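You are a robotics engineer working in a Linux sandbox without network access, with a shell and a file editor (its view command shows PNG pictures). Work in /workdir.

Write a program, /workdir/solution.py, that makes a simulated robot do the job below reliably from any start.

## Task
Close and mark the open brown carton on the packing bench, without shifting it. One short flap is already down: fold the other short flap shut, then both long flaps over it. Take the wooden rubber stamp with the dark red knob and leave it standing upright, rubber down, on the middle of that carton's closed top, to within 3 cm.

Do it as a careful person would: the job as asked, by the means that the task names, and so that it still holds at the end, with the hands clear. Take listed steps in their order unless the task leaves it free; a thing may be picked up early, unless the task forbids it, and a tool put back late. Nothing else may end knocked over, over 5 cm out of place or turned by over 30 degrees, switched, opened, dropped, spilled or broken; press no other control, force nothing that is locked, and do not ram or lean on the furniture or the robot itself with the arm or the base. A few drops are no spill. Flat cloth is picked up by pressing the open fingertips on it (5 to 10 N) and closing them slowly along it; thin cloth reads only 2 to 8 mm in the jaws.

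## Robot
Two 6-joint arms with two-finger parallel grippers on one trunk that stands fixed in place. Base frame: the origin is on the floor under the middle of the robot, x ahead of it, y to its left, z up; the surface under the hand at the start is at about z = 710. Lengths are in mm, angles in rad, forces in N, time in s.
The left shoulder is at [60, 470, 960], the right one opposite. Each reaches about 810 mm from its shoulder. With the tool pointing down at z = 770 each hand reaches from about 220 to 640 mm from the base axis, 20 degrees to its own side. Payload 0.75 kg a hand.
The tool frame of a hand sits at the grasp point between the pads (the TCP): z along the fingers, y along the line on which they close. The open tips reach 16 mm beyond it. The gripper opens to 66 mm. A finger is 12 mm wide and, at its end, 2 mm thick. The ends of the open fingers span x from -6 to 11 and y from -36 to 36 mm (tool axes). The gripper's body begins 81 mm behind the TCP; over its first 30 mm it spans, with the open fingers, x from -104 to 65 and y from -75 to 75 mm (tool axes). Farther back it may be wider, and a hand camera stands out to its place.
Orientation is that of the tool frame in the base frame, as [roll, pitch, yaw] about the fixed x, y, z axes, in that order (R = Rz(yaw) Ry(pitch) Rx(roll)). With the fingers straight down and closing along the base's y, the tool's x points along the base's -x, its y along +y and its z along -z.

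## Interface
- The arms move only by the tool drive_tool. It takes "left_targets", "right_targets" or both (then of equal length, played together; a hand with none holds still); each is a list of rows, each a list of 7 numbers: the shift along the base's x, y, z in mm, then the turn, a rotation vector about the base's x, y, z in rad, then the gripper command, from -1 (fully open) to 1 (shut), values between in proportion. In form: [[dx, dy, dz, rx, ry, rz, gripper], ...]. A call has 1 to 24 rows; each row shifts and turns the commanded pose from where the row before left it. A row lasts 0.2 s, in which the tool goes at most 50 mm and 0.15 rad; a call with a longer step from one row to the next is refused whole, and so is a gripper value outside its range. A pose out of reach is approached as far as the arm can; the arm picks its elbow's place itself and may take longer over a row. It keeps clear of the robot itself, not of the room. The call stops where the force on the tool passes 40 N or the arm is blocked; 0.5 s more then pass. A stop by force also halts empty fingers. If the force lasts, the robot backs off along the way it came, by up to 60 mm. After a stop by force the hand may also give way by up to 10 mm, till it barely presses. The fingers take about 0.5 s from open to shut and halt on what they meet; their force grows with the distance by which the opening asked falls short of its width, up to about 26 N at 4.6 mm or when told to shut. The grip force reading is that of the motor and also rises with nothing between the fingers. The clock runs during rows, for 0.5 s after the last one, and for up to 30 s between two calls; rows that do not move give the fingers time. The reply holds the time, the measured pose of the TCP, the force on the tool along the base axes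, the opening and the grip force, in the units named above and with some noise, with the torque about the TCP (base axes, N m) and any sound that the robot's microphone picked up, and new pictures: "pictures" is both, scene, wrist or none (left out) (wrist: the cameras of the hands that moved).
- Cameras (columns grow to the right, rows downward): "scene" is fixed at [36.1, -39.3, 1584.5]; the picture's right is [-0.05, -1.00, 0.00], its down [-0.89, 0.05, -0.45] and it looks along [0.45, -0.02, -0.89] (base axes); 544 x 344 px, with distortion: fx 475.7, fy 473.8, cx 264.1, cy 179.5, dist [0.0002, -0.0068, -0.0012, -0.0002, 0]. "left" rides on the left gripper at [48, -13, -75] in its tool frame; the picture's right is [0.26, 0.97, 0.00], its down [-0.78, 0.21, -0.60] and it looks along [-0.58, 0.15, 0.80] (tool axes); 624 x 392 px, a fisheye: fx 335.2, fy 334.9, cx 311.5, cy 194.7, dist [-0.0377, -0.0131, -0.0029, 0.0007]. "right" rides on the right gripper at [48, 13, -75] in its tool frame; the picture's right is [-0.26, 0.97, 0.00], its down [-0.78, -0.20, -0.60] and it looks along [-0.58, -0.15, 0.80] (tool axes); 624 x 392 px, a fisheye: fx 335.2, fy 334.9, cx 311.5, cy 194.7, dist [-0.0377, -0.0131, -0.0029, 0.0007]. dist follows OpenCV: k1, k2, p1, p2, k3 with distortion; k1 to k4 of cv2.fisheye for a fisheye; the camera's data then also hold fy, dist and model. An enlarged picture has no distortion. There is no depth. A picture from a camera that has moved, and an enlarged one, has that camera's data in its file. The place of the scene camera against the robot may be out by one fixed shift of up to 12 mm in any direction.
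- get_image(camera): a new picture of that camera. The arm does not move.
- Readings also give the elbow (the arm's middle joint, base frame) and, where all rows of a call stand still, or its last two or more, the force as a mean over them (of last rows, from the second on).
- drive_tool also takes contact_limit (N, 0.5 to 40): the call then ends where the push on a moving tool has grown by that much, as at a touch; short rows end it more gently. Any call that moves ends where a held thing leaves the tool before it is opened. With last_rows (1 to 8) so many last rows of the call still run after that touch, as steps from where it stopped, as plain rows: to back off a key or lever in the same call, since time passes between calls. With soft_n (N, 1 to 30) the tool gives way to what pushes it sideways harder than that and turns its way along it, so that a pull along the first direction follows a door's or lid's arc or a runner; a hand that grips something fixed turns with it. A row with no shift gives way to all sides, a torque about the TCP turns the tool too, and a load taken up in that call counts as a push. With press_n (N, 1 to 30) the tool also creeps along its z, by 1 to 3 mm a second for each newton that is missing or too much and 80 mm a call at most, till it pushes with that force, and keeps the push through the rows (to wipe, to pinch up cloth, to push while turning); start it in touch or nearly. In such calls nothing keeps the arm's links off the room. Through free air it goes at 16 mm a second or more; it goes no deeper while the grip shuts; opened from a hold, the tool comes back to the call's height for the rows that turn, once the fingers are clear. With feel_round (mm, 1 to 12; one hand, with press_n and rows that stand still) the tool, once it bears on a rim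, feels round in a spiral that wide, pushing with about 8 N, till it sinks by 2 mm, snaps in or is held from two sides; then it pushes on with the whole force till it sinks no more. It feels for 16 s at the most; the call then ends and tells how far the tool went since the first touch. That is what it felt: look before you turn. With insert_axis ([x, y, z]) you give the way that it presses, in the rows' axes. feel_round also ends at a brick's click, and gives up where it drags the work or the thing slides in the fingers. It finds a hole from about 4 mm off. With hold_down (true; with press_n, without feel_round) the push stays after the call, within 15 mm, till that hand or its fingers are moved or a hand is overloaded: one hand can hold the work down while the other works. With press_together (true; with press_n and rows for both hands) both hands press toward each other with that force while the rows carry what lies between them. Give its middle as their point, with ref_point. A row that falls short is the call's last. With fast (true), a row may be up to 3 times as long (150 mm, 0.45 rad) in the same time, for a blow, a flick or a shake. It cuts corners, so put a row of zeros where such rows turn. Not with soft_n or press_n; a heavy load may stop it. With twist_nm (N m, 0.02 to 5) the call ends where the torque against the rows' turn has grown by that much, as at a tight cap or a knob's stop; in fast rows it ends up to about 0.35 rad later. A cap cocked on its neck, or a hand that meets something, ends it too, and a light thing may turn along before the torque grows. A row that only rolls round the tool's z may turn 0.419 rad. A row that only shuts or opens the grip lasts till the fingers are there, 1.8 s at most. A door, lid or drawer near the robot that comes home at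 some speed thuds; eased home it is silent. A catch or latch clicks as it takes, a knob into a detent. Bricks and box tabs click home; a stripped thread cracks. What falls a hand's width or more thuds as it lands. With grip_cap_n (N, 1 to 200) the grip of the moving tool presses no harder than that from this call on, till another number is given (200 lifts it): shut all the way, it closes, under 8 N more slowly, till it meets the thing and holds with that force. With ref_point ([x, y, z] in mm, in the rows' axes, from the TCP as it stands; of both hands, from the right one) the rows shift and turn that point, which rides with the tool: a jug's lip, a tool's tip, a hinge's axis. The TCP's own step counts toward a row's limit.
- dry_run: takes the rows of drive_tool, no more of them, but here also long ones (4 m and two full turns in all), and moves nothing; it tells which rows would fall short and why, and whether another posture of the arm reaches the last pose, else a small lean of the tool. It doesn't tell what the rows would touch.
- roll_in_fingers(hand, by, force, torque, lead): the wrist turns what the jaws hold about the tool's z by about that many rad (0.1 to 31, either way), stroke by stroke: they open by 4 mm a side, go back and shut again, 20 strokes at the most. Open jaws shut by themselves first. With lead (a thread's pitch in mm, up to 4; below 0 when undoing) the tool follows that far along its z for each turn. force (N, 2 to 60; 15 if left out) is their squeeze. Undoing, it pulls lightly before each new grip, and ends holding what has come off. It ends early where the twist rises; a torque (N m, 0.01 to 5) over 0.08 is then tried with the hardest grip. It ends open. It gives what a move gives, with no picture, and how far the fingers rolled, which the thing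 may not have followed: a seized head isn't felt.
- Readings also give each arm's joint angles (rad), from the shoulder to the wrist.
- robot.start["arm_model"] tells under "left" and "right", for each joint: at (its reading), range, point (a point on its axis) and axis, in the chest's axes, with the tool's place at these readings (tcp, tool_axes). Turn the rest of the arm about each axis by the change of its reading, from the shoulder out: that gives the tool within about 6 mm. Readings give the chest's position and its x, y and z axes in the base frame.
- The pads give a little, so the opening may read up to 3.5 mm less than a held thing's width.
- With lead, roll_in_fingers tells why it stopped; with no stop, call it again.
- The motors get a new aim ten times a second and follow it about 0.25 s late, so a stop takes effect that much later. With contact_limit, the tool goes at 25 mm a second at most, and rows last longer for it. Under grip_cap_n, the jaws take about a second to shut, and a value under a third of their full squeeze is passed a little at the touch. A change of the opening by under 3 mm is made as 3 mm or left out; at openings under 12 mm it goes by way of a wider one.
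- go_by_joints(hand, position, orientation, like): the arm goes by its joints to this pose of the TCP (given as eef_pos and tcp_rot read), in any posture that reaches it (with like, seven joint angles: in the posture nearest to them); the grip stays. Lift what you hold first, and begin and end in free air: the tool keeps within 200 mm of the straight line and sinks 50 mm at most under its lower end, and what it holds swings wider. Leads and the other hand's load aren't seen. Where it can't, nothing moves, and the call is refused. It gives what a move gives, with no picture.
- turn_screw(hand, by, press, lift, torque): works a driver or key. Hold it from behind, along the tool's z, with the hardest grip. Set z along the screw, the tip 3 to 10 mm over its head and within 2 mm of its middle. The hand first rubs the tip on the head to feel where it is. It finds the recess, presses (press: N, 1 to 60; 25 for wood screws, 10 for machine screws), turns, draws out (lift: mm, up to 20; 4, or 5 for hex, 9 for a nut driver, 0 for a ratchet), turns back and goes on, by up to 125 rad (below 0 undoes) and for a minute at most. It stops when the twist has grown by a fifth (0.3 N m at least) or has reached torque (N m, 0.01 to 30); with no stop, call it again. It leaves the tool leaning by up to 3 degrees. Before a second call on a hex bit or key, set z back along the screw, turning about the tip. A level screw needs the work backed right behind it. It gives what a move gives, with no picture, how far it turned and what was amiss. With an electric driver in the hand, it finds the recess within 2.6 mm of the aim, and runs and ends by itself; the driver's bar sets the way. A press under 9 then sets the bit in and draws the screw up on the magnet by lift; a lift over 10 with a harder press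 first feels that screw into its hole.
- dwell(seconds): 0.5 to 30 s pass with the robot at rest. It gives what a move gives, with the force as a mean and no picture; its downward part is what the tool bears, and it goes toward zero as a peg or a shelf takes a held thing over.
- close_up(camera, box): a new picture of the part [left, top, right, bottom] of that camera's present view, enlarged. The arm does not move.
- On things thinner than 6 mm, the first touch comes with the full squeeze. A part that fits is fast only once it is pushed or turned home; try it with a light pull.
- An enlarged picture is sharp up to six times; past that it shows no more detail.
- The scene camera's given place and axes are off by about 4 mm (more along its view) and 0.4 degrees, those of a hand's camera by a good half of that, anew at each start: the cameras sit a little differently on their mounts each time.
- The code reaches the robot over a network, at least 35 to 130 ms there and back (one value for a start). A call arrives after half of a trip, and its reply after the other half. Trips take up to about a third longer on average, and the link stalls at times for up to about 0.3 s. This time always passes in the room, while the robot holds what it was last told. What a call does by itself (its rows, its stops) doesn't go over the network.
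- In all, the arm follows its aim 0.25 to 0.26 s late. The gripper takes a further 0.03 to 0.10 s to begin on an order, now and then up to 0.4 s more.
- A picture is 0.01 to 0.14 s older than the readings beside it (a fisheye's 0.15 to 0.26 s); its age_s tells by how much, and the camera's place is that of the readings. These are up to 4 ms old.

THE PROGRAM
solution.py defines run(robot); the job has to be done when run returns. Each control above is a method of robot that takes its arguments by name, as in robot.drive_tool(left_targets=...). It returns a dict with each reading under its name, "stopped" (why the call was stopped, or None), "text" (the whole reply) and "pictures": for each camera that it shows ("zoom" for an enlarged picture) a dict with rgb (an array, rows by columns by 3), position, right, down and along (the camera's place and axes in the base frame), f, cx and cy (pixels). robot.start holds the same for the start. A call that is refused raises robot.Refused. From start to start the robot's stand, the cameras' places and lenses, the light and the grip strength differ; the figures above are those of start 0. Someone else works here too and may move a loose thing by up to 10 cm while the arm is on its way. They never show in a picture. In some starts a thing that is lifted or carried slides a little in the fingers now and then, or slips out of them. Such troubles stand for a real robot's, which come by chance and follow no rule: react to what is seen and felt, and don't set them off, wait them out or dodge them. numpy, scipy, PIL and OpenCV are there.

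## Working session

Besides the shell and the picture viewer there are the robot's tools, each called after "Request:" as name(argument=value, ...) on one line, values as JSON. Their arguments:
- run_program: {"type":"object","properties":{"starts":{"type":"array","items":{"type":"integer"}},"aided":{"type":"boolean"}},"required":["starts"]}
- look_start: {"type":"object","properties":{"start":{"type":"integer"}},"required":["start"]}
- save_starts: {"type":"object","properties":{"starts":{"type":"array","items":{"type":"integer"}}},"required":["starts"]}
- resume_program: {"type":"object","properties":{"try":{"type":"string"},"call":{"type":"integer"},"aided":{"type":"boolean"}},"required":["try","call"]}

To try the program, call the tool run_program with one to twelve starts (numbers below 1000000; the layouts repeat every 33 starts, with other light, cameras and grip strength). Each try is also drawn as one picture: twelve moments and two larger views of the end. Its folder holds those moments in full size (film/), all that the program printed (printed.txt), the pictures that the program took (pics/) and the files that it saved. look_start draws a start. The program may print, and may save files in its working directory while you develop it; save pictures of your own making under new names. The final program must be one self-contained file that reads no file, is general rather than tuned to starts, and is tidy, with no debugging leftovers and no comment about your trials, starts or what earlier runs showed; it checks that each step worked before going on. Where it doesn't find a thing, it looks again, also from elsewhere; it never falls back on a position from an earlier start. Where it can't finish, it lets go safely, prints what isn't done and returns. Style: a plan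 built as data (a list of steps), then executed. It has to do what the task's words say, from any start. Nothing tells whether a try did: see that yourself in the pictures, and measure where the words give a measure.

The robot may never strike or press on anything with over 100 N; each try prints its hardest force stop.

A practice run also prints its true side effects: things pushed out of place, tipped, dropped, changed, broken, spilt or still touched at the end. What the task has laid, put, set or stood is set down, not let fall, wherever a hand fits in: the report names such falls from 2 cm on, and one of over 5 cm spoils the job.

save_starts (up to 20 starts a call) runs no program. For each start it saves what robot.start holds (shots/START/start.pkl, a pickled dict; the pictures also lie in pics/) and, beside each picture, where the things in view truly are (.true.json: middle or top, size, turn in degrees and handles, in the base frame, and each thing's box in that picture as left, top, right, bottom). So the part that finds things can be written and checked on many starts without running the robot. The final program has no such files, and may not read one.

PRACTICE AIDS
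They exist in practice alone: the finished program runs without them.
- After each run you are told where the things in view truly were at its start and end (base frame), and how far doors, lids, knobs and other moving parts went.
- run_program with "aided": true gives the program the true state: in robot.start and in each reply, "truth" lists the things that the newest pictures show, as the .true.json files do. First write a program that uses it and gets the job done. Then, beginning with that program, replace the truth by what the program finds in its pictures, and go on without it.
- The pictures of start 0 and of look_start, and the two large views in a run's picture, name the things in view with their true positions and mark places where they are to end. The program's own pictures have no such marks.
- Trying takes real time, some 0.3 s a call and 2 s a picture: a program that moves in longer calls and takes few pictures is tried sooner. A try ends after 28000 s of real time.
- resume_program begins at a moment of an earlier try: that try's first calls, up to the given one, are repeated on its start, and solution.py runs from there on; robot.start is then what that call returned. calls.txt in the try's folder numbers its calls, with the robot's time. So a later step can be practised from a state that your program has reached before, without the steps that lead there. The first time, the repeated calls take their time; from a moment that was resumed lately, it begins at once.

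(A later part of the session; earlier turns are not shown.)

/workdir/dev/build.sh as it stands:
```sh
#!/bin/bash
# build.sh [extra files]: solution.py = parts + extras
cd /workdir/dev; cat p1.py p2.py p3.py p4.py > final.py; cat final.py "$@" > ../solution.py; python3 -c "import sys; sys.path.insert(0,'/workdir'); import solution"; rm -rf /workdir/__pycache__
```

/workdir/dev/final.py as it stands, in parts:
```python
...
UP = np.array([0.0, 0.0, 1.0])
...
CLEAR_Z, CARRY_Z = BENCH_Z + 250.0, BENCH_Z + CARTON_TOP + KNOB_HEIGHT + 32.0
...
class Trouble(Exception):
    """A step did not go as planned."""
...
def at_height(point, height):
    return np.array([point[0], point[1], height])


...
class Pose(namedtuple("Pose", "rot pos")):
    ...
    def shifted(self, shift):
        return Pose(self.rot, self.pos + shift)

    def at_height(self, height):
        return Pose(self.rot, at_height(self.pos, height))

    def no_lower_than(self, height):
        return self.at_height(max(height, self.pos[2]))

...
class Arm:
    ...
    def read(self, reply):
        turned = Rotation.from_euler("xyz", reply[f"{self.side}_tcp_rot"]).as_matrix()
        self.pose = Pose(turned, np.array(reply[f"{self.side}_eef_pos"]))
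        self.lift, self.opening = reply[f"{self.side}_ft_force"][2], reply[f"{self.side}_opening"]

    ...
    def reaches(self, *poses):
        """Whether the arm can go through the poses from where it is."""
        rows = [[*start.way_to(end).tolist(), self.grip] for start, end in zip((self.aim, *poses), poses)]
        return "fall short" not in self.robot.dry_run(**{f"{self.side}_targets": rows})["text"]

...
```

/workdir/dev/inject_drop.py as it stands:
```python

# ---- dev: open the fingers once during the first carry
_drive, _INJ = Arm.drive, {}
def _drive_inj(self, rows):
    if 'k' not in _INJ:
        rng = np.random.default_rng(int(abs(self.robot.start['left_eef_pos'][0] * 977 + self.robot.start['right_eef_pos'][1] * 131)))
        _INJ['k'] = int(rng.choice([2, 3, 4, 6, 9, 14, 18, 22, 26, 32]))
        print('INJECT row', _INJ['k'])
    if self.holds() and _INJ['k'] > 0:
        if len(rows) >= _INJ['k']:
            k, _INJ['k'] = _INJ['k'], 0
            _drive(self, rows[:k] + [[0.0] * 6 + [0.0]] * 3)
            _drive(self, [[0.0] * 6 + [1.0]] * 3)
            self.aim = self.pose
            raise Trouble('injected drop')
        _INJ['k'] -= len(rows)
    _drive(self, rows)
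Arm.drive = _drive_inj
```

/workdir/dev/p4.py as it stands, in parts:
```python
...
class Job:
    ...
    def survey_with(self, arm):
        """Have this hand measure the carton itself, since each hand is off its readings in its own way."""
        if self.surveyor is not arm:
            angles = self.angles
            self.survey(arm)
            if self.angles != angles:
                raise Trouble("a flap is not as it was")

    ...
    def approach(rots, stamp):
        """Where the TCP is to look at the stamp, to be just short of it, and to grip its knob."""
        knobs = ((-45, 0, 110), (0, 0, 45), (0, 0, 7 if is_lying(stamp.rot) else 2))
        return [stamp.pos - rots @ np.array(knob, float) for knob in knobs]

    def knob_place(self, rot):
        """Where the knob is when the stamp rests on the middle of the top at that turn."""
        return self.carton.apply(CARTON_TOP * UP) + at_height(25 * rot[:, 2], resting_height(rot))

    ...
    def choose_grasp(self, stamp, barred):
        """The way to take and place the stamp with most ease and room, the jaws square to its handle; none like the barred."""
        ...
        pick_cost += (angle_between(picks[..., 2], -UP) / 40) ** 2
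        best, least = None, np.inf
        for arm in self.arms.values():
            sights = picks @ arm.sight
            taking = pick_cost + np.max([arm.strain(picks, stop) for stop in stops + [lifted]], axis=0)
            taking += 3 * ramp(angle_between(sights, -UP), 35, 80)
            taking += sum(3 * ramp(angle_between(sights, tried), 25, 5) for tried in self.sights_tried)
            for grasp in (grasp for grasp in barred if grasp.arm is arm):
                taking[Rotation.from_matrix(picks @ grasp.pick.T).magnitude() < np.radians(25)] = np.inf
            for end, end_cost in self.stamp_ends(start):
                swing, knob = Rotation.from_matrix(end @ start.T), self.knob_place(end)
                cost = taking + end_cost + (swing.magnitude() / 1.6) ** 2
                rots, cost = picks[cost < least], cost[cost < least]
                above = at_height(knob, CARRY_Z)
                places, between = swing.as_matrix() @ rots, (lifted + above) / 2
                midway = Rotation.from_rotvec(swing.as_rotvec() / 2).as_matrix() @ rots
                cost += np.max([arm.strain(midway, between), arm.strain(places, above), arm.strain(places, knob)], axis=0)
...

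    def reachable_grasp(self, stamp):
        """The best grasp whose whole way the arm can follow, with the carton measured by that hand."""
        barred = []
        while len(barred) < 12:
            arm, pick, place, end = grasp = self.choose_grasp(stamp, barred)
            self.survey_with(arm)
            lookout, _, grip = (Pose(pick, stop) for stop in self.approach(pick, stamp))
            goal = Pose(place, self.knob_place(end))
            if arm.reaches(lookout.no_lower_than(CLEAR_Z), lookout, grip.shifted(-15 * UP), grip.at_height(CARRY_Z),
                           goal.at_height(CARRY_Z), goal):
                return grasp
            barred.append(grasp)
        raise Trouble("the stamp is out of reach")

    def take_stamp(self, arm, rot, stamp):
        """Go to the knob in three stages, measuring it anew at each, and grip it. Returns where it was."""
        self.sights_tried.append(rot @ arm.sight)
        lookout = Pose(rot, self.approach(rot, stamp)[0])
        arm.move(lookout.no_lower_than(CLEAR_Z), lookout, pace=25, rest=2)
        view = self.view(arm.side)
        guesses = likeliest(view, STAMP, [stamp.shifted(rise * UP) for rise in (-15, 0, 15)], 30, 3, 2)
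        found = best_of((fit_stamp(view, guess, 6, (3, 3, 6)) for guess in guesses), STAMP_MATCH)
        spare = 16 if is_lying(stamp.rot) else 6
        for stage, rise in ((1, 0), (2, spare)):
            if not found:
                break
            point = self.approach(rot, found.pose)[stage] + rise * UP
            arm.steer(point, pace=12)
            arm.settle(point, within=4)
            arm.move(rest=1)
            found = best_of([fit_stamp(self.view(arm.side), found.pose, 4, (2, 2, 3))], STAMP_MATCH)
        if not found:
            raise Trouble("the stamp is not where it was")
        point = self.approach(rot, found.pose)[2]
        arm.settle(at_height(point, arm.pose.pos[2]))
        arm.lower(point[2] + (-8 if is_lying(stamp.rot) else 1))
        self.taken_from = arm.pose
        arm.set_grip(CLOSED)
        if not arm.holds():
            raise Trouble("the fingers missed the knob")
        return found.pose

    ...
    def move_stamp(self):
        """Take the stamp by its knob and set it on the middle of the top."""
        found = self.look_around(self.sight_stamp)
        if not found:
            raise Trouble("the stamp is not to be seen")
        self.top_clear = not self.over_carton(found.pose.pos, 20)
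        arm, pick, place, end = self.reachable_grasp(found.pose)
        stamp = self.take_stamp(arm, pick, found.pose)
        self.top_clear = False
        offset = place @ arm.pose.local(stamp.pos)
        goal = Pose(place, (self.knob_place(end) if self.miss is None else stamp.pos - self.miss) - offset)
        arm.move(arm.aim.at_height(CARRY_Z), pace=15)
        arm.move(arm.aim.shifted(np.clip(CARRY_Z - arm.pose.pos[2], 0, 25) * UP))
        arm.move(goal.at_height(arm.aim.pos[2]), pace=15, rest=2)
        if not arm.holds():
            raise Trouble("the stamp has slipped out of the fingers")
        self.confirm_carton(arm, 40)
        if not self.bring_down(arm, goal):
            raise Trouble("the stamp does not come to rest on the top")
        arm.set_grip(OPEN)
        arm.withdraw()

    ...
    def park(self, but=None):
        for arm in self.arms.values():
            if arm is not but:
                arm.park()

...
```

Request:
run_program(starts=[200,201,202,203,204,205,206,207,208,209,210,211])

```text
start 200: the program ran to its end; ended at 191 s after 167 calls; force stops 0; side effects: none; picture: runs/016_start200/film.png
truly, at the start (base frame, mm): packing carton right flap middle [420.0, -35.0, 866.0], turned to 5.0 degrees (shut -90.0, open 60.0); packing carton back flap middle [479.0, 50.0, 870.0], turned to 4.0 degrees (shut -90.0, open 60.0); packing carton front flap middle [360.0, 50.0, 870.0], turned to 6.0 degrees (shut -90.0, open 60.0); rubber stamp middle [364.0, -198.0, 761.0], turned -90.0 degrees; packing carton middle [420.0, 50.0, 773.0], turned -90.0 degrees; packing carton left flap middle [420.0, 103.0, 837.0], turned to -90.0 degrees (shut -90.0, open 60.0); ink pad middle [400.0, -198.0, 718.0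], turned -90.0 degrees; jar candle middle [420.0, 50.0, 761.0], turned -90.0 degrees
truly, at the end (base frame, mm): packing carton right flap middle [420.0, -4.0, 837.0], turned to -90.0 degrees (shut -90.0, open 60.0); packing carton back flap middle [449.0, 50.0, 842.0], turned to -90.0 degrees (shut -90.0, open 60.0); packing carton front flap middle [391.0, 50.0, 842.0], turned to -90.0 degrees (shut -90.0, open 60.0); rubber stamp middle [433.0, 52.0, 881.0], turned -161.0 degrees; packing carton middle [420.0, 50.0, 773.0], turned -90.0 degrees; packing carton left flap middle [420.0, 103.0, 837.0], turned to -90.0 degrees (shut -90.0, open 60.0); ink pad middle [400.0, -198.0, 718.0], turned -90.0 degrees
truly, parts that move: packing carton right flap turns from -90 (shut) to 60 (open) degrees: 5 at the start, -90 to 5 on the way, -90 at the end; packing carton back flap turns from -90 (shut) to 60 (open) degrees: 4 at the start, -90 to 4.1 on the way, -90 at the end; packing carton front flap turns from -90 (shut) to 60 (open) degrees: 6 at the start, -90 to 6.1 on the way, -90 at the end; packing carton left flap turns from -90 (shut) to 60 (open) degrees: -90 at the start, -90 to -90 on the way, -90 at the end; sheet end turns from -120 (shut) to 120 (open) degrees: 0 at the start, 0 to 0 on the way, 0 at the end
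The carton is shut, and the stamp stands 14 mm from the middle of its top.

start 201: the program ran to its end; ended at 157 s after 141 calls; force stops 0; side effects: none; picture: runs/016_start201/film.png
truly, at the start (base frame, mm): packing carton right flap middle [420.0, -85.0, 866.0], turned to 5.0 degrees (shut -90.0, open 60.0); packing carton back flap middle [479.0, 0.0, 870.0], turned to 4.0 degrees (shut -90.0, open 60.0); packing carton front flap middle [360.0, 0.0, 870.0], turned to 6.0 degrees (shut -90.0, open 60.0); rubber stamp middle [364.0, -248.0, 761.0], turned -90.0 degrees; packing carton middle [420.0, 0.0, 773.0], turned -90.0 degrees; packing carton left flap middle [420.0, 53.0, 837.0], turned to -90.0 degrees (shut -90.0, open 60.0); jar candle middle [420.0, 0.0, 761.0], turned -90.0 degrees; ink pad middle [400.0, -248.0, 718.0], turned -90.0 degrees
truly, at the end (base frame, mm): packing carton right flap middle [420.0, -53.0, 837.0], turned to -90.0 degrees (shut -90.0, open 60.0); packing carton back flap middle [449.0, 0.0, 842.0], turned to -90.0 degrees (shut -90.0, open 60.0); packing carton front flap middle [391.0, 1.0, 842.0], turned to -90.0 degrees (shut -90.0, open 60.0); rubber stamp middle [423.0, 4.0, 881.0], turned -151.0 degrees; packing carton middle [420.0, 0.0, 773.0], turned -90.0 degrees; ink pad middle [400.0, -248.0, 718.0], turned -90.0 degrees; packing carton left flap middle [420.0, 54.0, 837.0], turned to -90.0 degrees (shut -90.0, open 60.0); dispatch card middle [480.0, 550.0, 710.0], turned -87.0 degrees
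truly, parts that move: packing carton right flap turns from -90 (shut) to 60 (open) degrees: 5 at the start, -90 to 5 on the way, -90 at the end; packing carton back flap turns from -90 (shut) to 60 (open) degrees: 4 at the start, -90 to 4.1 on the way, -90 at the end; packing carton front flap turns from -90 (shut) to 60 (open) degrees: 6 at the start, -90 to 6 on the way, -90 at the end; packing carton left flap turns from -90 (shut) to 60 (open) degrees: -90 at the start, -90 to -90 on the way, -90 at the end
The carton is shut, and the stamp stands 4 mm from the middle of its top.

start 202: the program ran to its end; ended at 187 s after 170 calls; force stops 0; side effects: none; picture: runs/016_start202/film.png
truly, at the start (base frame, mm): packing carton right flap middle [420.0, 15.0, 866.0], turned to 5.0 degrees (shut -90.0, open 60.0); packing carton back flap middle [479.0, 100.0, 870.0], turned to 4.0 degrees (shut -90.0, open 60.0); packing carton front flap middle [360.0, 100.0, 870.0], turned to 6.0 degrees (shut -90.0, open 60.0); rubber stamp middle [364.0, -148.0, 761.0], turned -90.0 degrees; packing carton middle [420.0, 100.0, 773.0], turned -90.0 degrees; packing carton left flap middle [420.0, 153.0, 837.0], turned to -90.0 degrees (shut -90.0, open 60.0); ink pad middle [400.0, -148.0, 718.0], turned -90.0 degrees; jar candle middle [420.0, 100.0, 761.0], turned -90.0 degrees
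truly, at the end (base frame, mm): packing carton right flap middle [421.0, 47.0, 837.0], turned to -90.0 degrees (shut -90.0, open 60.0); packing carton back flap middle [449.0, 100.0, 842.0], turned to -90.0 degrees (shut -90.0, open 60.0); packing carton front flap middle [391.0, 100.0, 842.0], turned to -90.0 degrees (shut -90.0, open 60.0); rubber stamp middle [410.0, 110.0, 881.0], turned -154.0 degrees; packing carton middle [420.0, 100.0, 773.0], turned -90.0 degrees; packing carton left flap middle [420.0, 154.0, 837.0], turned to -90.0 degrees (shut -90.0, open 60.0); ink pad middle [400.0, -148.0, 718.0], turned -90.0 degrees; jar candle middle [420.0, 100.0, 761.0], turned -90.0 degrees
truly, parts that move: packing carton right flap turns from -90 (shut) to 60 (open) degrees: 5 at the start, -90 to 5 on the way, -90 at the end; packing carton back flap turns from -90 (shut) to 60 (open) degrees: 4 at the start, -90 to 4.1 on the way, -90 at the end; packing carton front flap turns from -90 (shut) to 60 (open) degrees: 6 at the start, -90 to 6 on the way, -90 at the end; packing carton left flap turns from -90 (shut) to 60 (open) degrees: -90 at the start, -90 to -90 on the way, -90 at the end; sheet end turns from -120 (shut) to 120 (open) degrees: 0 at the start, 0 to 0 on the way, 0 at the end
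The carton is shut, and the stamp stands 13 mm from the middle of its top.

start 203: the program ran to its end; ended at 185 s after 168 calls; force stops 0; side effects: none; picture: runs/016_start203/film.png
truly, at the start (base frame, mm): packing carton right flap middle [420.0, -35.0, 866.0], turned to 5.0 degrees (shut -90.0, open 60.0); packing carton back flap middle [479.0, 50.0, 870.0], turned to 4.0 degrees (shut -90.0, open 60.0); packing carton front flap middle [360.0, 50.0, 870.0], turned to 6.0 degrees (shut -90.0, open 60.0); rubber stamp middle [364.0, -198.0, 761.0], turned -90.0 degrees; packing carton middle [420.0, 50.0, 773.0], turned -90.0 degrees; packing carton left flap middle [420.0, 103.0, 837.0], turned to -90.0 degrees (shut -90.0, open 60.0); ink pad middle [400.0, -198.0, 718.0], turned -90.0 degrees; jar candle middle [420.0, 50.0, 761.0], turned -90.0 degrees
truly, at the end (base frame, mm): packing carton right flap middle [421.0, -4.0, 837.0], turned to -90.0 degrees (shut -90.0, open 60.0); packing carton back flap middle [450.0, 50.0, 842.0], turned to -90.0 degrees (shut -90.0, open 60.0); packing carton front flap middle [392.0, 50.0, 842.0], turned to -90.0 degrees (shut -90.0, open 60.0); rubber stamp middle [414.0, 55.0, 881.0], turned -154.0 degrees; packing carton middle [421.0, 50.0, 773.0], turned -90.0 degrees; packing carton left flap middle [421.0, 103.0, 837.0], turned to -90.0 degrees (shut -90.0, open 60.0); ink pad middle [400.0, -198.0, 718.0], turned -90.0 degrees
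truly, parts that move: packing carton right flap turns from -90 (shut) to 60 (open) degrees: 5 at the start, -90 to 5 on the way, -90 at the end; packing carton back flap turns from -90 (shut) to 60 (open) degrees: 4 at the start, -90 to 4.1 on the way, -90 at the end; packing carton front flap turns from -90 (shut) to 60 (open) degrees: 6 at the start, -90 to 6 on the way, -90 at the end; packing carton left flap turns from -90 (shut) to 60 (open) degrees: -90 at the start, -90 to -90 on the way, -90 at the end; sheet end turns from -120 (shut) to 120 (open) degrees: 0 at the start, 0 to 0 on the way, 0 at the end
The carton is shut, and the stamp stands 7 mm from the middle of its top.

start 204: the program ran to its end; ended at 168 s after 153 calls; force stops 0; side effects: none; picture: runs/016_start204/film.png
truly, at the start (base frame, mm): packing carton right flap middle [420.0, -84.0, 866.0], turned to 5.0 degrees (shut -90.0, open 60.0); packing carton back flap middle [479.0, 0.0, 870.0], turned to 4.0 degrees (shut -90.0, open 60.0); packing carton front flap middle [360.0, 0.0, 870.0], turned to 6.0 degrees (shut -90.0, open 60.0); rubber stamp middle [364.0, -248.0, 761.0], turned -90.0 degrees; packing carton middle [420.0, 0.0, 773.0], turned -90.0 degrees; packing carton left flap middle [420.0, 53.0, 837.0], turned to -90.0 degrees (shut -90.0, open 60.0); jar candle middle [420.0, 0.0, 761.0], turned -90.0 degrees; ink pad middle [400.0, -248.0, 718.0], turned -90.0 degrees
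truly, at the end (base frame, mm): packing carton right flap middle [420.0, -53.0, 837.0], turned to -90.0 degrees (shut -90.0, open 60.0); packing carton back flap middle [449.0, 0.0, 842.0], turned to -90.0 degrees (shut -90.0, open 60.0); packing carton front flap middle [391.0, 0.0, 842.0], turned to -90.0 degrees (shut -90.0, open 60.0); rubber stamp middle [424.0, 0.0, 881.0], turned -148.0 degrees; packing carton middle [420.0, 0.0, 773.0], turned -90.0 degrees; ink pad middle [400.0, -248.0, 718.0], turned -90.0 degrees; packing carton left flap middle [420.0, 54.0, 837.0], turned to -90.0 degrees (shut -90.0, open 60.0); dispatch card middle [480.0, 550.0, 710.0], turned -87.0 degrees
truly, parts that move: packing carton right flap turns from -90 (shut) to 60 (open) degrees: 5 at the start, -90 to 5 on the way, -90 at the end; packing carton back flap turns from -90 (shut) to 60 (open) degrees: 4 at the start, -90 to 4.1 on the way, -90 at the end; packing carton front flap turns from -90 (shut) to 60 (open) degrees: 6 at the start, -90 to 6 on the way, -90 at the end; packing carton left flap turns from -90 (shut) to 60 (open) degrees: -90 at the start, -90 to -90 on the way, -90 at the end
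The carton is shut, and the stamp stands 5 mm from the middle of its top.

start 205: the program ran to its end; ended at 185 s after 165 calls; force stops 0; side effects: none; picture: runs/016_start205/film.png
truly, at the start (base frame, mm): packing carton right flap middle [420.0, 16.0, 866.0], turned to 5.0 degrees (shut -90.0, open 60.0); packing carton back flap middle [479.0, 100.0, 870.0], turned to 4.0 degrees (shut -90.0, open 60.0); packing carton front flap middle [360.0, 100.0, 870.0], turned to 6.0 degrees (shut -90.0, open 60.0); rubber stamp middle [364.0, -148.0, 761.0], turned -90.0 degrees; packing carton middle [420.0, 100.0, 773.0], turned -90.0 degrees; packing carton left flap middle [420.0, 153.0, 837.0], turned to -90.0 degrees (shut -90.0, open 60.0); jar candle middle [420.0, 100.0, 761.0], turned -90.0 degrees; ink pad middle [400.0, -148.0, 718.0], turned -90.0 degrees
truly, at the end (base frame, mm): packing carton right flap middle [421.0, 46.0, 837.0], turned to -90.0 degrees (shut -90.0, open 60.0); packing carton back flap middle [450.0, 99.0, 842.0], turned to -90.0 degrees (shut -90.0, open 60.0); packing carton front flap middle [392.0, 99.0, 842.0], turned to -90.0 degrees (shut -90.0, open 60.0); rubber stamp middle [423.0, 109.0, 881.0], turned -162.0 degrees; packing carton middle [421.0, 99.0, 773.0], turned -90.0 degrees; packing carton left flap middle [421.0, 153.0, 837.0], turned to -90.0 degrees (shut -90.0, open 60.0); ink pad middle [400.0, -148.0, 718.0], turned -90.0 degrees; jar candle middle [421.0, 99.0, 761.0], turned -90.0 degrees
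truly, parts that move: packing carton right flap turns from -90 (shut) to 60 (open) degrees: 5 at the start, -90 to 5 on the way, -90 at the end; packing carton back flap turns from -90 (shut) to 60 (open) degrees: 4 at the start, -90 to 4.1 on the way, -90 at the end; packing carton front flap turns from -90 (shut) to 60 (open) degrees: 6 at the start, -90 to 6 on the way, -90 at the end; packing carton left flap turns from -90 (shut) to 60 (open) degrees: -90 at the start, -90 to -90 on the way, -90 at the end; sheet end turns from -120 (shut) to 120 (open) degrees: 0 at the start, 0 to 0 on the way, 0 at the end
The carton is shut, and the stamp stands 11 mm from the middle of its top.

start 206: the program ran to its end; ended at 178 s after 166 calls; force stops 0; side effects: none; picture: runs/016_start206/film.png
truly, at the start (base frame, mm): packing carton right flap middle [420.0, -34.0, 866.0], turned to 5.0 degrees (shut -90.0, open 60.0); packing carton back flap middle [479.0, 50.0, 870.0], turned to 4.0 degrees (shut -90.0, open 60.0); packing carton front flap middle [360.0, 50.0, 870.0], turned to 6.0 degrees (shut -90.0, open 60.0); rubber stamp middle [364.0, -198.0, 761.0], turned -90.0 degrees; packing carton middle [420.0, 50.0, 773.0], turned -90.0 degrees; packing carton left flap middle [420.0, 103.0, 837.0], turned to -90.0 degrees (shut -90.0, open 60.0); jar candle middle [420.0, 50.0, 761.0], turned -90.0 degrees; ink pad middle [400.0, -198.0, 718.0], turned -90.0 degrees
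truly, at the end (base frame, mm): packing carton right flap middle [419.0, -2.0, 837.0], turned to -90.0 degrees (shut -90.0, open 60.0); packing carton back flap middle [448.0, 52.0, 842.0], turned to -90.0 degrees (shut -90.0, open 60.0); packing carton front flap middle [390.0, 51.0, 842.0], turned to -90.0 degrees (shut -90.0, open 60.0); rubber stamp middle [420.0, 56.0, 881.0], turned -161.0 degrees; packing carton middle [419.0, 52.0, 773.0], turned -90.0 degrees; packing carton left flap middle [419.0, 105.0, 837.0], turned to -90.0 degrees (shut -90.0, open 60.0); ink pad middle [400.0, -198.0, 718.0], turned -90.0 degrees
truly, parts that move: packing carton right flap turns from -90 (shut) to 60 (open) degrees: 5 at the start, -90 to 5 on the way, -90 at the end; packing carton back flap turns from -90 (shut) to 60 (open) degrees: 4 at the start, -90 to 4.1 on the way, -90 at the end; packing carton front flap turns from -90 (shut) to 60 (open) degrees: 6 at the start, -90 to 6 on the way, -90 at the end; packing carton left flap turns from -90 (shut) to 60 (open) degrees: -90 at the start, -90 to -90 on the way, -90 at the end
The carton is shut, and the stamp stands 5 mm from the middle of its top.

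start 207: the program ran to its end; ended at 159 s after 144 calls; force stops 0; side effects: none; picture: runs/016_start207/film.png
truly, at the start (base frame, mm): packing carton right flap middle [420.0, -85.0, 866.0], turned to 5.0 degrees (shut -90.0, open 60.0); packing carton back flap middle [479.0, 0.0, 870.0], turned to 4.0 degrees (shut -90.0, open 60.0); packing carton front flap middle [360.0, 0.0, 870.0], turned to 6.0 degrees (shut -90.0, open 60.0); rubber stamp middle [364.0, -248.0, 761.0], turned -90.0 degrees; packing carton middle [420.0, 0.0, 773.0], turned -90.0 degrees; packing carton left flap middle [420.0, 53.0, 837.0], turned to -90.0 degrees (shut -90.0, open 60.0); jar candle middle [420.0, 0.0, 761.0], turned -90.0 degrees; ink pad middle [400.0, -248.0, 718.0], turned -90.0 degrees
truly, at the end (base frame, mm): packing carton right flap middle [421.0, -53.0, 837.0], turned to -90.0 degrees (shut -90.0, open 60.0); packing carton back flap middle [450.0, 1.0, 842.0], turned to -90.0 degrees (shut -90.0, open 60.0); packing carton front flap middle [392.0, 1.0, 842.0], turned to -90.0 degrees (shut -90.0, open 60.0); rubber stamp middle [421.0, 4.0, 881.0], turned -152.0 degrees; packing carton middle [421.0, 1.0, 773.0], turned -90.0 degrees; ink pad middle [400.0, -248.0, 718.0], turned -90.0 degrees; packing carton left flap middle [420.0, 54.0, 837.0], turned to -90.0 degrees (shut -90.0, open 60.0); dispatch card middle [480.0, 550.0, 710.0], turned -87.0 degrees
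truly, parts that move: packing carton right flap turns from -90 (shut) to 60 (open) degrees: 5 at the start, -90 to 5 on the way, -90 at the end; packing carton back flap turns from -90 (shut) to 60 (open) degrees: 4 at the start, -90 to 4.1 on the way, -90 at the end; packing carton front flap turns from -90 (shut) to 60 (open) degrees: 6 at the start, -90 to 6 on the way, -90 at the end; packing carton left flap turns from -90 (shut) to 60 (open) degrees: -90 at the start, -90 to -90 on the way, -90 at the end
The carton is shut, and the stamp stands 4 mm from the middle of its top.

start 208: the program ran to its end; ended at 195 s after 167 calls; force stops 0; side effects: none; picture: runs/016_start208/film.png
truly, at the start (base frame, mm): packing carton right flap middle [420.0, 15.0, 866.0], turned to 5.0 degrees (shut -90.0, open 60.0); packing carton back flap middle [479.0, 100.0, 870.0], turned to 4.0 degrees (shut -90.0, open 60.0); packing carton front flap middle [360.0, 100.0, 870.0], turned to 6.0 degrees (shut -90.0, open 60.0); rubber stamp middle [364.0, -148.0, 761.0], turned -90.0 degrees; packing carton middle [420.0, 100.0, 773.0], turned -90.0 degrees; packing carton left flap middle [420.0, 153.0, 837.0], turned to -90.0 degrees (shut -90.0, open 60.0); ink pad middle [400.0, -148.0, 718.0], turned -90.0 degrees; jar candle middle [420.0, 100.0, 761.0], turned -90.0 degrees
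truly, at the end (base frame, mm): packing carton right flap middle [421.0, 47.0, 837.0], turned to -90.0 degrees (shut -90.0, open 60.0); packing carton back flap middle [449.0, 101.0, 842.0], turned to -90.0 degrees (shut -90.0, open 60.0); packing carton front flap middle [391.0, 101.0, 842.0], turned to -90.0 degrees (shut -90.0, open 60.0); rubber stamp middle [420.0, 112.0, 881.0], turned -150.0 degrees; packing carton middle [420.0, 101.0, 773.0], turned -90.0 degrees; packing carton left flap middle [420.0, 154.0, 837.0], turned to -90.0 degrees (shut -90.0, open 60.0); ink pad middle [400.0, -148.0, 718.0], turned -90.0 degrees; jar candle middle [420.0, 101.0, 761.0], turned -90.0 degrees
truly, parts that move: packing carton right flap turns from -90 (shut) to 60 (open) degrees: 5 at the start, -90 to 5 on the way, -90 at the end; packing carton back flap turns from -90 (shut) to 60 (open) degrees: 4 at the start, -90 to 4.1 on the way, -90 at the end; packing carton front flap turns from -90 (shut) to 60 (open) degrees: 6 at the start, -90 to 6.1 on the way, -90 at the end; packing carton left flap turns from -90 (shut) to 60 (open) degrees: -90 at the start, -90 to -90 on the way, -90 at the end; sheet end turns from -120 (shut) to 120 (open) degrees: 0 at the start, 0 to 0 on the way, 0 at the end
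The carton is shut, and the stamp stands 11 mm from the middle of its top.

start 209: the program ran to its end; ended at 186 s after 164 calls; force stops 0; side effects: none; picture: runs/016_start209/film.png
truly, at the start (base frame, mm): packing carton right flap middle [420.0, -35.0, 866.0], turned to 5.0 degrees (shut -90.0, open 60.0); packing carton back flap middle [479.0, 50.0, 870.0], turned to 4.0 degrees (shut -90.0, open 60.0); packing carton front flap middle [360.0, 50.0, 870.0], turned to 6.0 degrees (shut -90.0, open 60.0); rubber stamp middle [364.0, -198.0, 761.0], turned -90.0 degrees; packing carton middle [420.0, 50.0, 773.0], turned -90.0 degrees; packing carton left flap middle [420.0, 103.0, 837.0], turned to -90.0 degrees (shut -90.0, open 60.0); jar candle middle [420.0, 50.0, 761.0], turned -90.0 degrees; ink pad middle [400.0, -198.0, 718.0], turned -90.0 degrees
truly, at the end (base frame, mm): packing carton right flap middle [421.0, -3.0, 837.0], turned to -90.0 degrees (shut -90.0, open 60.0); packing carton back flap middle [450.0, 51.0, 842.0], turned to -90.0 degrees (shut -90.0, open 60.0); packing carton front flap middle [392.0, 51.0, 842.0], turned to -90.0 degrees (shut -90.0, open 60.0); rubber stamp middle [423.0, 56.0, 881.0], turned -164.0 degrees; packing carton middle [421.0, 51.0, 773.0], turned -90.0 degrees; packing carton left flap middle [421.0, 104.0, 837.0], turned to -90.0 degrees (shut -90.0, open 60.0); ink pad middle [400.0, -198.0, 718.0], turned -90.0 degrees
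truly, parts that move: packing carton right flap turns from -90 (shut) to 60 (open) degrees: 5 at the start, -90 to 5 on the way, -90 at the end; packing carton back flap turns from -90 (shut) to 60 (open) degrees: 4 at the start, -90 to 4.1 on the way, -90 at the end; packing carton front flap turns from -90 (shut) to 60 (open) degrees: 6 at the start, -90 to 6 on the way, -90 at the end; packing carton left flap turns from -90 (shut) to 60 (open) degrees: -90 at the start, -90 to -90 on the way, -90 at the end
The carton is shut, and the stamp stands 6 mm from the middle of its top.

start 210: the program ran to its end; ended at 181 s after 160 calls; force stops 0; side effects: none; picture: runs/016_start210/film.png
truly, at the start (base frame, mm): packing carton right flap middle [420.0, -85.0, 866.0], turned to 5.0 degrees (shut -90.0, open 60.0); packing carton back flap middle [479.0, 0.0, 870.0], turned to 4.0 degrees (shut -90.0, open 60.0); packing carton front flap middle [360.0, 0.0, 870.0], turned to 6.0 degrees (shut -90.0, open 60.0); rubber stamp middle [364.0, -248.0, 761.0], turned -90.0 degrees; packing carton middle [420.0, 0.0, 773.0], turned -90.0 degrees; packing carton left flap middle [420.0, 53.0, 837.0], turned to -90.0 degrees (shut -90.0, open 60.0); jar candle middle [420.0, 0.0, 761.0], turned -90.0 degrees; ink pad middle [400.0, -248.0, 718.0], turned -90.0 degrees
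truly, at the end (base frame, mm): packing carton right flap middle [421.0, -53.0, 837.0], turned to -90.0 degrees (shut -90.0, open 60.0); packing carton back flap middle [450.0, 0.0, 842.0], turned to -90.0 degrees (shut -90.0, open 60.0); packing carton front flap middle [392.0, 0.0, 842.0], turned to -90.0 degrees (shut -90.0, open 60.0); rubber stamp middle [429.0, 12.0, 881.0], turned -149.0 degrees; packing carton middle [421.0, 0.0, 773.0], turned -90.0 degrees; ink pad middle [400.0, -248.0, 718.0], turned -90.0 degrees; packing carton left flap middle [421.0, 54.0, 837.0], turned to -90.0 degrees (shut -90.0, open 60.0); dispatch card middle [480.0, 550.0, 710.0], turned -87.0 degrees
truly, parts that move: packing carton right flap turns from -90 (shut) to 60 (open) degrees: 5 at the start, -90 to 5 on the way, -90 at the end; packing carton back flap turns from -90 (shut) to 60 (open) degrees: 4 at the start, -90 to 4.1 on the way, -90 at the end; packing carton front flap turns from -90 (shut) to 60 (open) degrees: 6 at the start, -90 to 6 on the way, -90 at the end; packing carton left flap turns from -90 (shut) to 60 (open) degrees: -90 at the start, -90 to -90 on the way, -90 at the end
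The carton is shut, and the stamp stands 15 mm from the middle of its top.

start 211: the program ran to its end; ended at 188 s after 166 calls; force stops 0; side effects: none; picture: runs/016_start211/film.png
truly, at the start (base frame, mm): packing carton right flap middle [420.0, 15.0, 866.0], turned to 5.0 degrees (shut -90.0, open 60.0); packing carton back flap middle [479.0, 100.0, 870.0], turned to 4.0 degrees (shut -90.0, open 60.0); packing carton front flap middle [360.0, 100.0, 870.0], turned to 6.0 degrees (shut -90.0, open 60.0); rubber stamp middle [364.0, -148.0, 761.0], turned -90.0 degrees; packing carton middle [420.0, 100.0, 773.0], turned -90.0 degrees; packing carton left flap middle [420.0, 153.0, 837.0], turned to -90.0 degrees (shut -90.0, open 60.0); ink pad middle [400.0, -148.0, 718.0], turned -90.0 degrees; jar candle middle [420.0, 100.0, 761.0], turned -90.0 degrees
truly, at the end (base frame, mm): packing carton right flap middle [421.0, 47.0, 837.0], turned to -90.0 degrees (shut -90.0, open 60.0); packing carton back flap middle [450.0, 101.0, 842.0], turned to -90.0 degrees (shut -90.0, open 60.0); packing carton front flap middle [392.0, 100.0, 842.0], turned to -90.0 degrees (shut -90.0, open 60.0); rubber stamp middle [426.0, 105.0, 881.0], turned -153.0 degrees; packing carton middle [421.0, 101.0, 773.0], turned -90.0 degrees; packing carton left flap middle [421.0, 154.0, 837.0], turned to -90.0 degrees (shut -90.0, open 60.0); ink pad middle [400.0, -148.0, 718.0], turned -90.0 degrees; jar candle middle [421.0, 101.0, 761.0], turned -90.0 degrees
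truly, parts that move: packing carton right flap turns from -90 (shut) to 60 (open) degrees: 5 at the start, -90 to 5 on the way, -90 at the end; packing carton back flap turns from -90 (shut) to 60 (open) degrees: 4 at the start, -90 to 4.1 on the way, -90 at the end; packing carton front flap turns from -90 (shut) to 60 (open) degrees: 6 at the start, -90 to 6 on the way, -90 at the end; packing carton left flap turns from -90 (shut) to 60 (open) degrees: -90 at the start, -90 to -90 on the way, -90 at the end
The carton is shut, and the stamp stands 7 mm from the middle of its top.
```

```bash
cd /workdir; cat > dev/t18.py <<'E'
import glob,re,numpy as np
n=0
for f in sorted(glob.glob('runs/0*/rep.txt')):
    L=[l for l in open(f).read().split('\n') if l.startswith('#')]
    rows=[]
    for l in L:
        m=re.search(r'^#(\d+) (\w) .*?\[([^]]*)\] F .* op (\S+) ',l); s=re.search(r'S\[([^]]*)\]/(\S+)/(\d+)',l)
        if m: rows.append((int(m.group(1)),np.array([float(x) for x in m.group(3).split()]),float(m.group(4)),np.array(eval(s.group(1))) if s else None, int(s.group(3)) if s else None))
    n+=1; out=[]
    for a,b in zip(rows,rows[1:]):
        held=6<a[2]<34 and 6<b[2]<34
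        if held and abs(a[2]-b[2])>0.6: out.append('op #%d %.1f->%.1f'%(b[0],a[2],b[2]))
        if a[3] is not None and b[3] is not None and a[2]>40 and b[2]>40 and np.linalg.norm(a[3]-b[3])>8: out.append('jump #%d %s d=%.0f'%(b[0],b[3]-a[3],np.linalg.norm(a[1]-a[3])))
    if out: print(f[5:-8],out[:4])
print(n)
E
python3 dev/t18.py | cut -c1-220; python3 dev/summ.py 016 | cut -c1-150
```

```text
009_start109 ['op #131 25.3->24.6']
011_start120 ['op #125 24.0->32.9']
011_start121 ['op #133 24.6->32.6']
011_start122 ['op #134 24.7->32.7']
011_start123 ['op #130 25.7->32.7', 'op #161 24.8->24.1']
011_start124 ['op #126 24.2->33.1']
011_start125 ['op #124 24.4->33.4']
011_start126 ['op #126 24.1->33.1']
011_start127 ['op #127 24.6->33.5']
013_start136 ['op #164 26.2->25.2']
013_start139 ['op #136 24.4->25.5']
015_start122 ['op #142 25.7->32.7']
015_start124 ['op #139 24.6->32.8']
015_start125 ['op #133 24.2->33.2']
015_start140 ['op #138 25.8->32.8', 'op #181 25.8->25.2']
015_start141 ['op #124 24.5->33.2']
015_start142 ['op #137 24.1->33.1']
015_start143 ['op #137 24.2->33.1']
015_start144 ['op #136 24.9->32.8']
016_start204 ['op #126 23.8->22.8']
73
200 C [] t191 Fmax 25 [('right', '-30', '48')] ['-3/9N', '+3/11N', '+4/12N', '-7/10N']  miss [' [13.9 1.2 0. ]'] []
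201 C [] t157 Fmax 23 [('right', '-30', '40')] ['+1/10N', '+2/14N', '+5/10N', '+2/10N']  miss [' [3.5 2.3 0. ]'] []
202 C [] t187 Fmax 25 [('right', '-40', '56')] ['+6/10N', '-1/10N', '-2/12N', '+6/9N']  miss [' [-9.3 9.4 0. ]'] []
203 C [] t185 Fmax 25 [('right', '-40', '48')] ['+4/10N', '-1/14N', '+2/13N', '+4/11N']  miss [' [-6. 3.4 0. ]'] []
204 C [] t168 Fmax 26 [('right', '-30', '40')] ['+2/10N', '+3/11N', '+5/10N', '-0/10N']  miss [' [ 4.8 -0.2 0. ]'] []
205 C [] t185 Fmax 24 [('right', '-40', '52')] ['+3/10N', '+5/11N', '+4/10N', '-6/10N']  miss [' [ 3.1 10.4 0. ]'] []
206 C [] t178 Fmax 26 [('right', '-30', '44')] ['+2/10N', '-3/14N', '-1/10N', '-1/10N']  miss [' [2.6 3.9 0. ]'] []
207 C [] t159 Fmax 23 [('right', '-30', '40')] ['+0/12N', '+2/14N', '+6/10N', '+8/10N']  miss [' [2.2 3.3 0. ]'] []
208 C [] t195 Fmax 25 [('right', '-40', '56')] ['+5/10N', '-3/17N', '-2/12N', '-2/10N']  miss [' [-0.7 11. 0. ]'] []
209 C [] t186 Fmax 25 [('right', '-30', '44')] ['+3/11N', '+1/9N', '+2/10N', '+1/11N']  miss [' [4.1 4.4 0. ]'] []
210 C [] t180 Fmax 27 [('right', '-30', '36')] ['-1/11N', '-2/10N', '+7/12N', '-9/10N']  miss [' [ 9.3 11.9 0. ]'] []
211 C [] t188 Fmax 24 [('right', '-40', '56')] ['+5/11N', '+2/12N', '+4/12N', '-0/9N']  miss [' [6. 3.3 0. ]'] []
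```

```bash
cd /workdir/dev; grep -c go_by ../runs/016*/rep.txt | tr '\n' ' '; python3 - <<'E'
p=open('p4.py').read()
old=p[p.index('    def reachable_grasp'):p.index('    def take_stamp')]
new='''    def reachable_grasp(self, stamp):
        """The best grasp whose whole way the parked arm can follow."""
        self.park()
        barred = []
        while len(barred) < 25:
            arm, pick, place, end = grasp = self.choose_grasp(stamp, barred)
            lookout, _, grip = (Pose(pick, stop) for stop in self.approach(pick, stamp))
            goal = Pose(place, self.knob_place(end))
            if arm.reaches(lookout.no_lower_than(CLEAR_Z), lookout, grip.shifted(-15 * UP), grip.at_height(CARRY_Z),
                           goal.at_height(CARRY_Z), goal):
                return grasp
            barred.append(grasp)
        raise Trouble("the stamp is out of reach")

'''
p=p.replace(old,new)
p=p.replace("np.radians(25)] = np.inf","np.radians(13)] = np.inf")
p=p.replace('''self.reachable_grasp(found.pose)
''','''self.reachable_grasp(found.pose)
        self.survey_with(arm)
        self.park()
''')
p=p.replace('''        for stage, rise in ((1, 0), (2, spare)):''','''        for stage in (1, 2):''').replace("[stage] + rise * UP","[stage] + spare * UP")
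open('p4.py','w').write(p)
E
./build.sh harness.py; grep -n "inject\|^#1[23][0-9] " ../runs/015_start142/rep.txt | sed -n 10,24p | cut -c1-60; grep -n "C\[" ../runs/015_start144/rep.txt | sed -E 's/.*(#[0-9]+).*(C\[[^]]*\]).*/\1 \2/' | uniq -f1
```

```text
../runs/016_start200/rep.txt:0 ../runs/016_start201/rep.txt:0 ../runs/016_start202/rep.txt:0 ../runs/016_start203/rep.txt:0 ../runs/016_start204/rep.txt:0 ../runs/016_start205/rep.txt:0 ../runs/016_start206/rep.txt:0 ../runs/016_start207/rep.txt:0 ../runs/016_start208/rep.txt:0 ../runs/016_start209/rep.txt:0 ../runs/016_start210/rep.txt:0 ../runs/016_start211/rep.txt:0 212:#135 r 12 t161 [ 361.2 -144.3 924.8] F [-0.7 -0.2 -8.9] 
213:#136 r 1 t162 [ 361.3 -144.8 938.2] F [-1.6 -1.1 -8.5] o
214:#137 r 12 t166 [390.3 -19.7 944.7] F [-7.4 -7. -2. ] op 
215:#138 r 3 t167 [390.8 -18.9 945.2] F [-6.7 -6.8 -2.6] op 
216:#139 r 7 t169 [408.6 -61.8 993.2] F [ 0.7 1.4 -8. ] op 0
#2 C[420.0, 0.0]
#104 C[421.0, 0.0]
#106 C[420.0, 1.0]
#200 C[421.0, 1.0]
#202 C[423.0, 1.0]
#257 C[423.0, 0.0]
```

```bash
cd /workdir/dev; sed -i 's/rng.choice(\[2, 3, 4, 6, 9, 14, 18, 22, 26, 32\])/rng.choice([5, 8, 11, 14, 17, 20, 22, 24, 28, 34])/' inject_drop.py; ./build.sh harness.py inject_drop.py
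```

```text
(no output)
```

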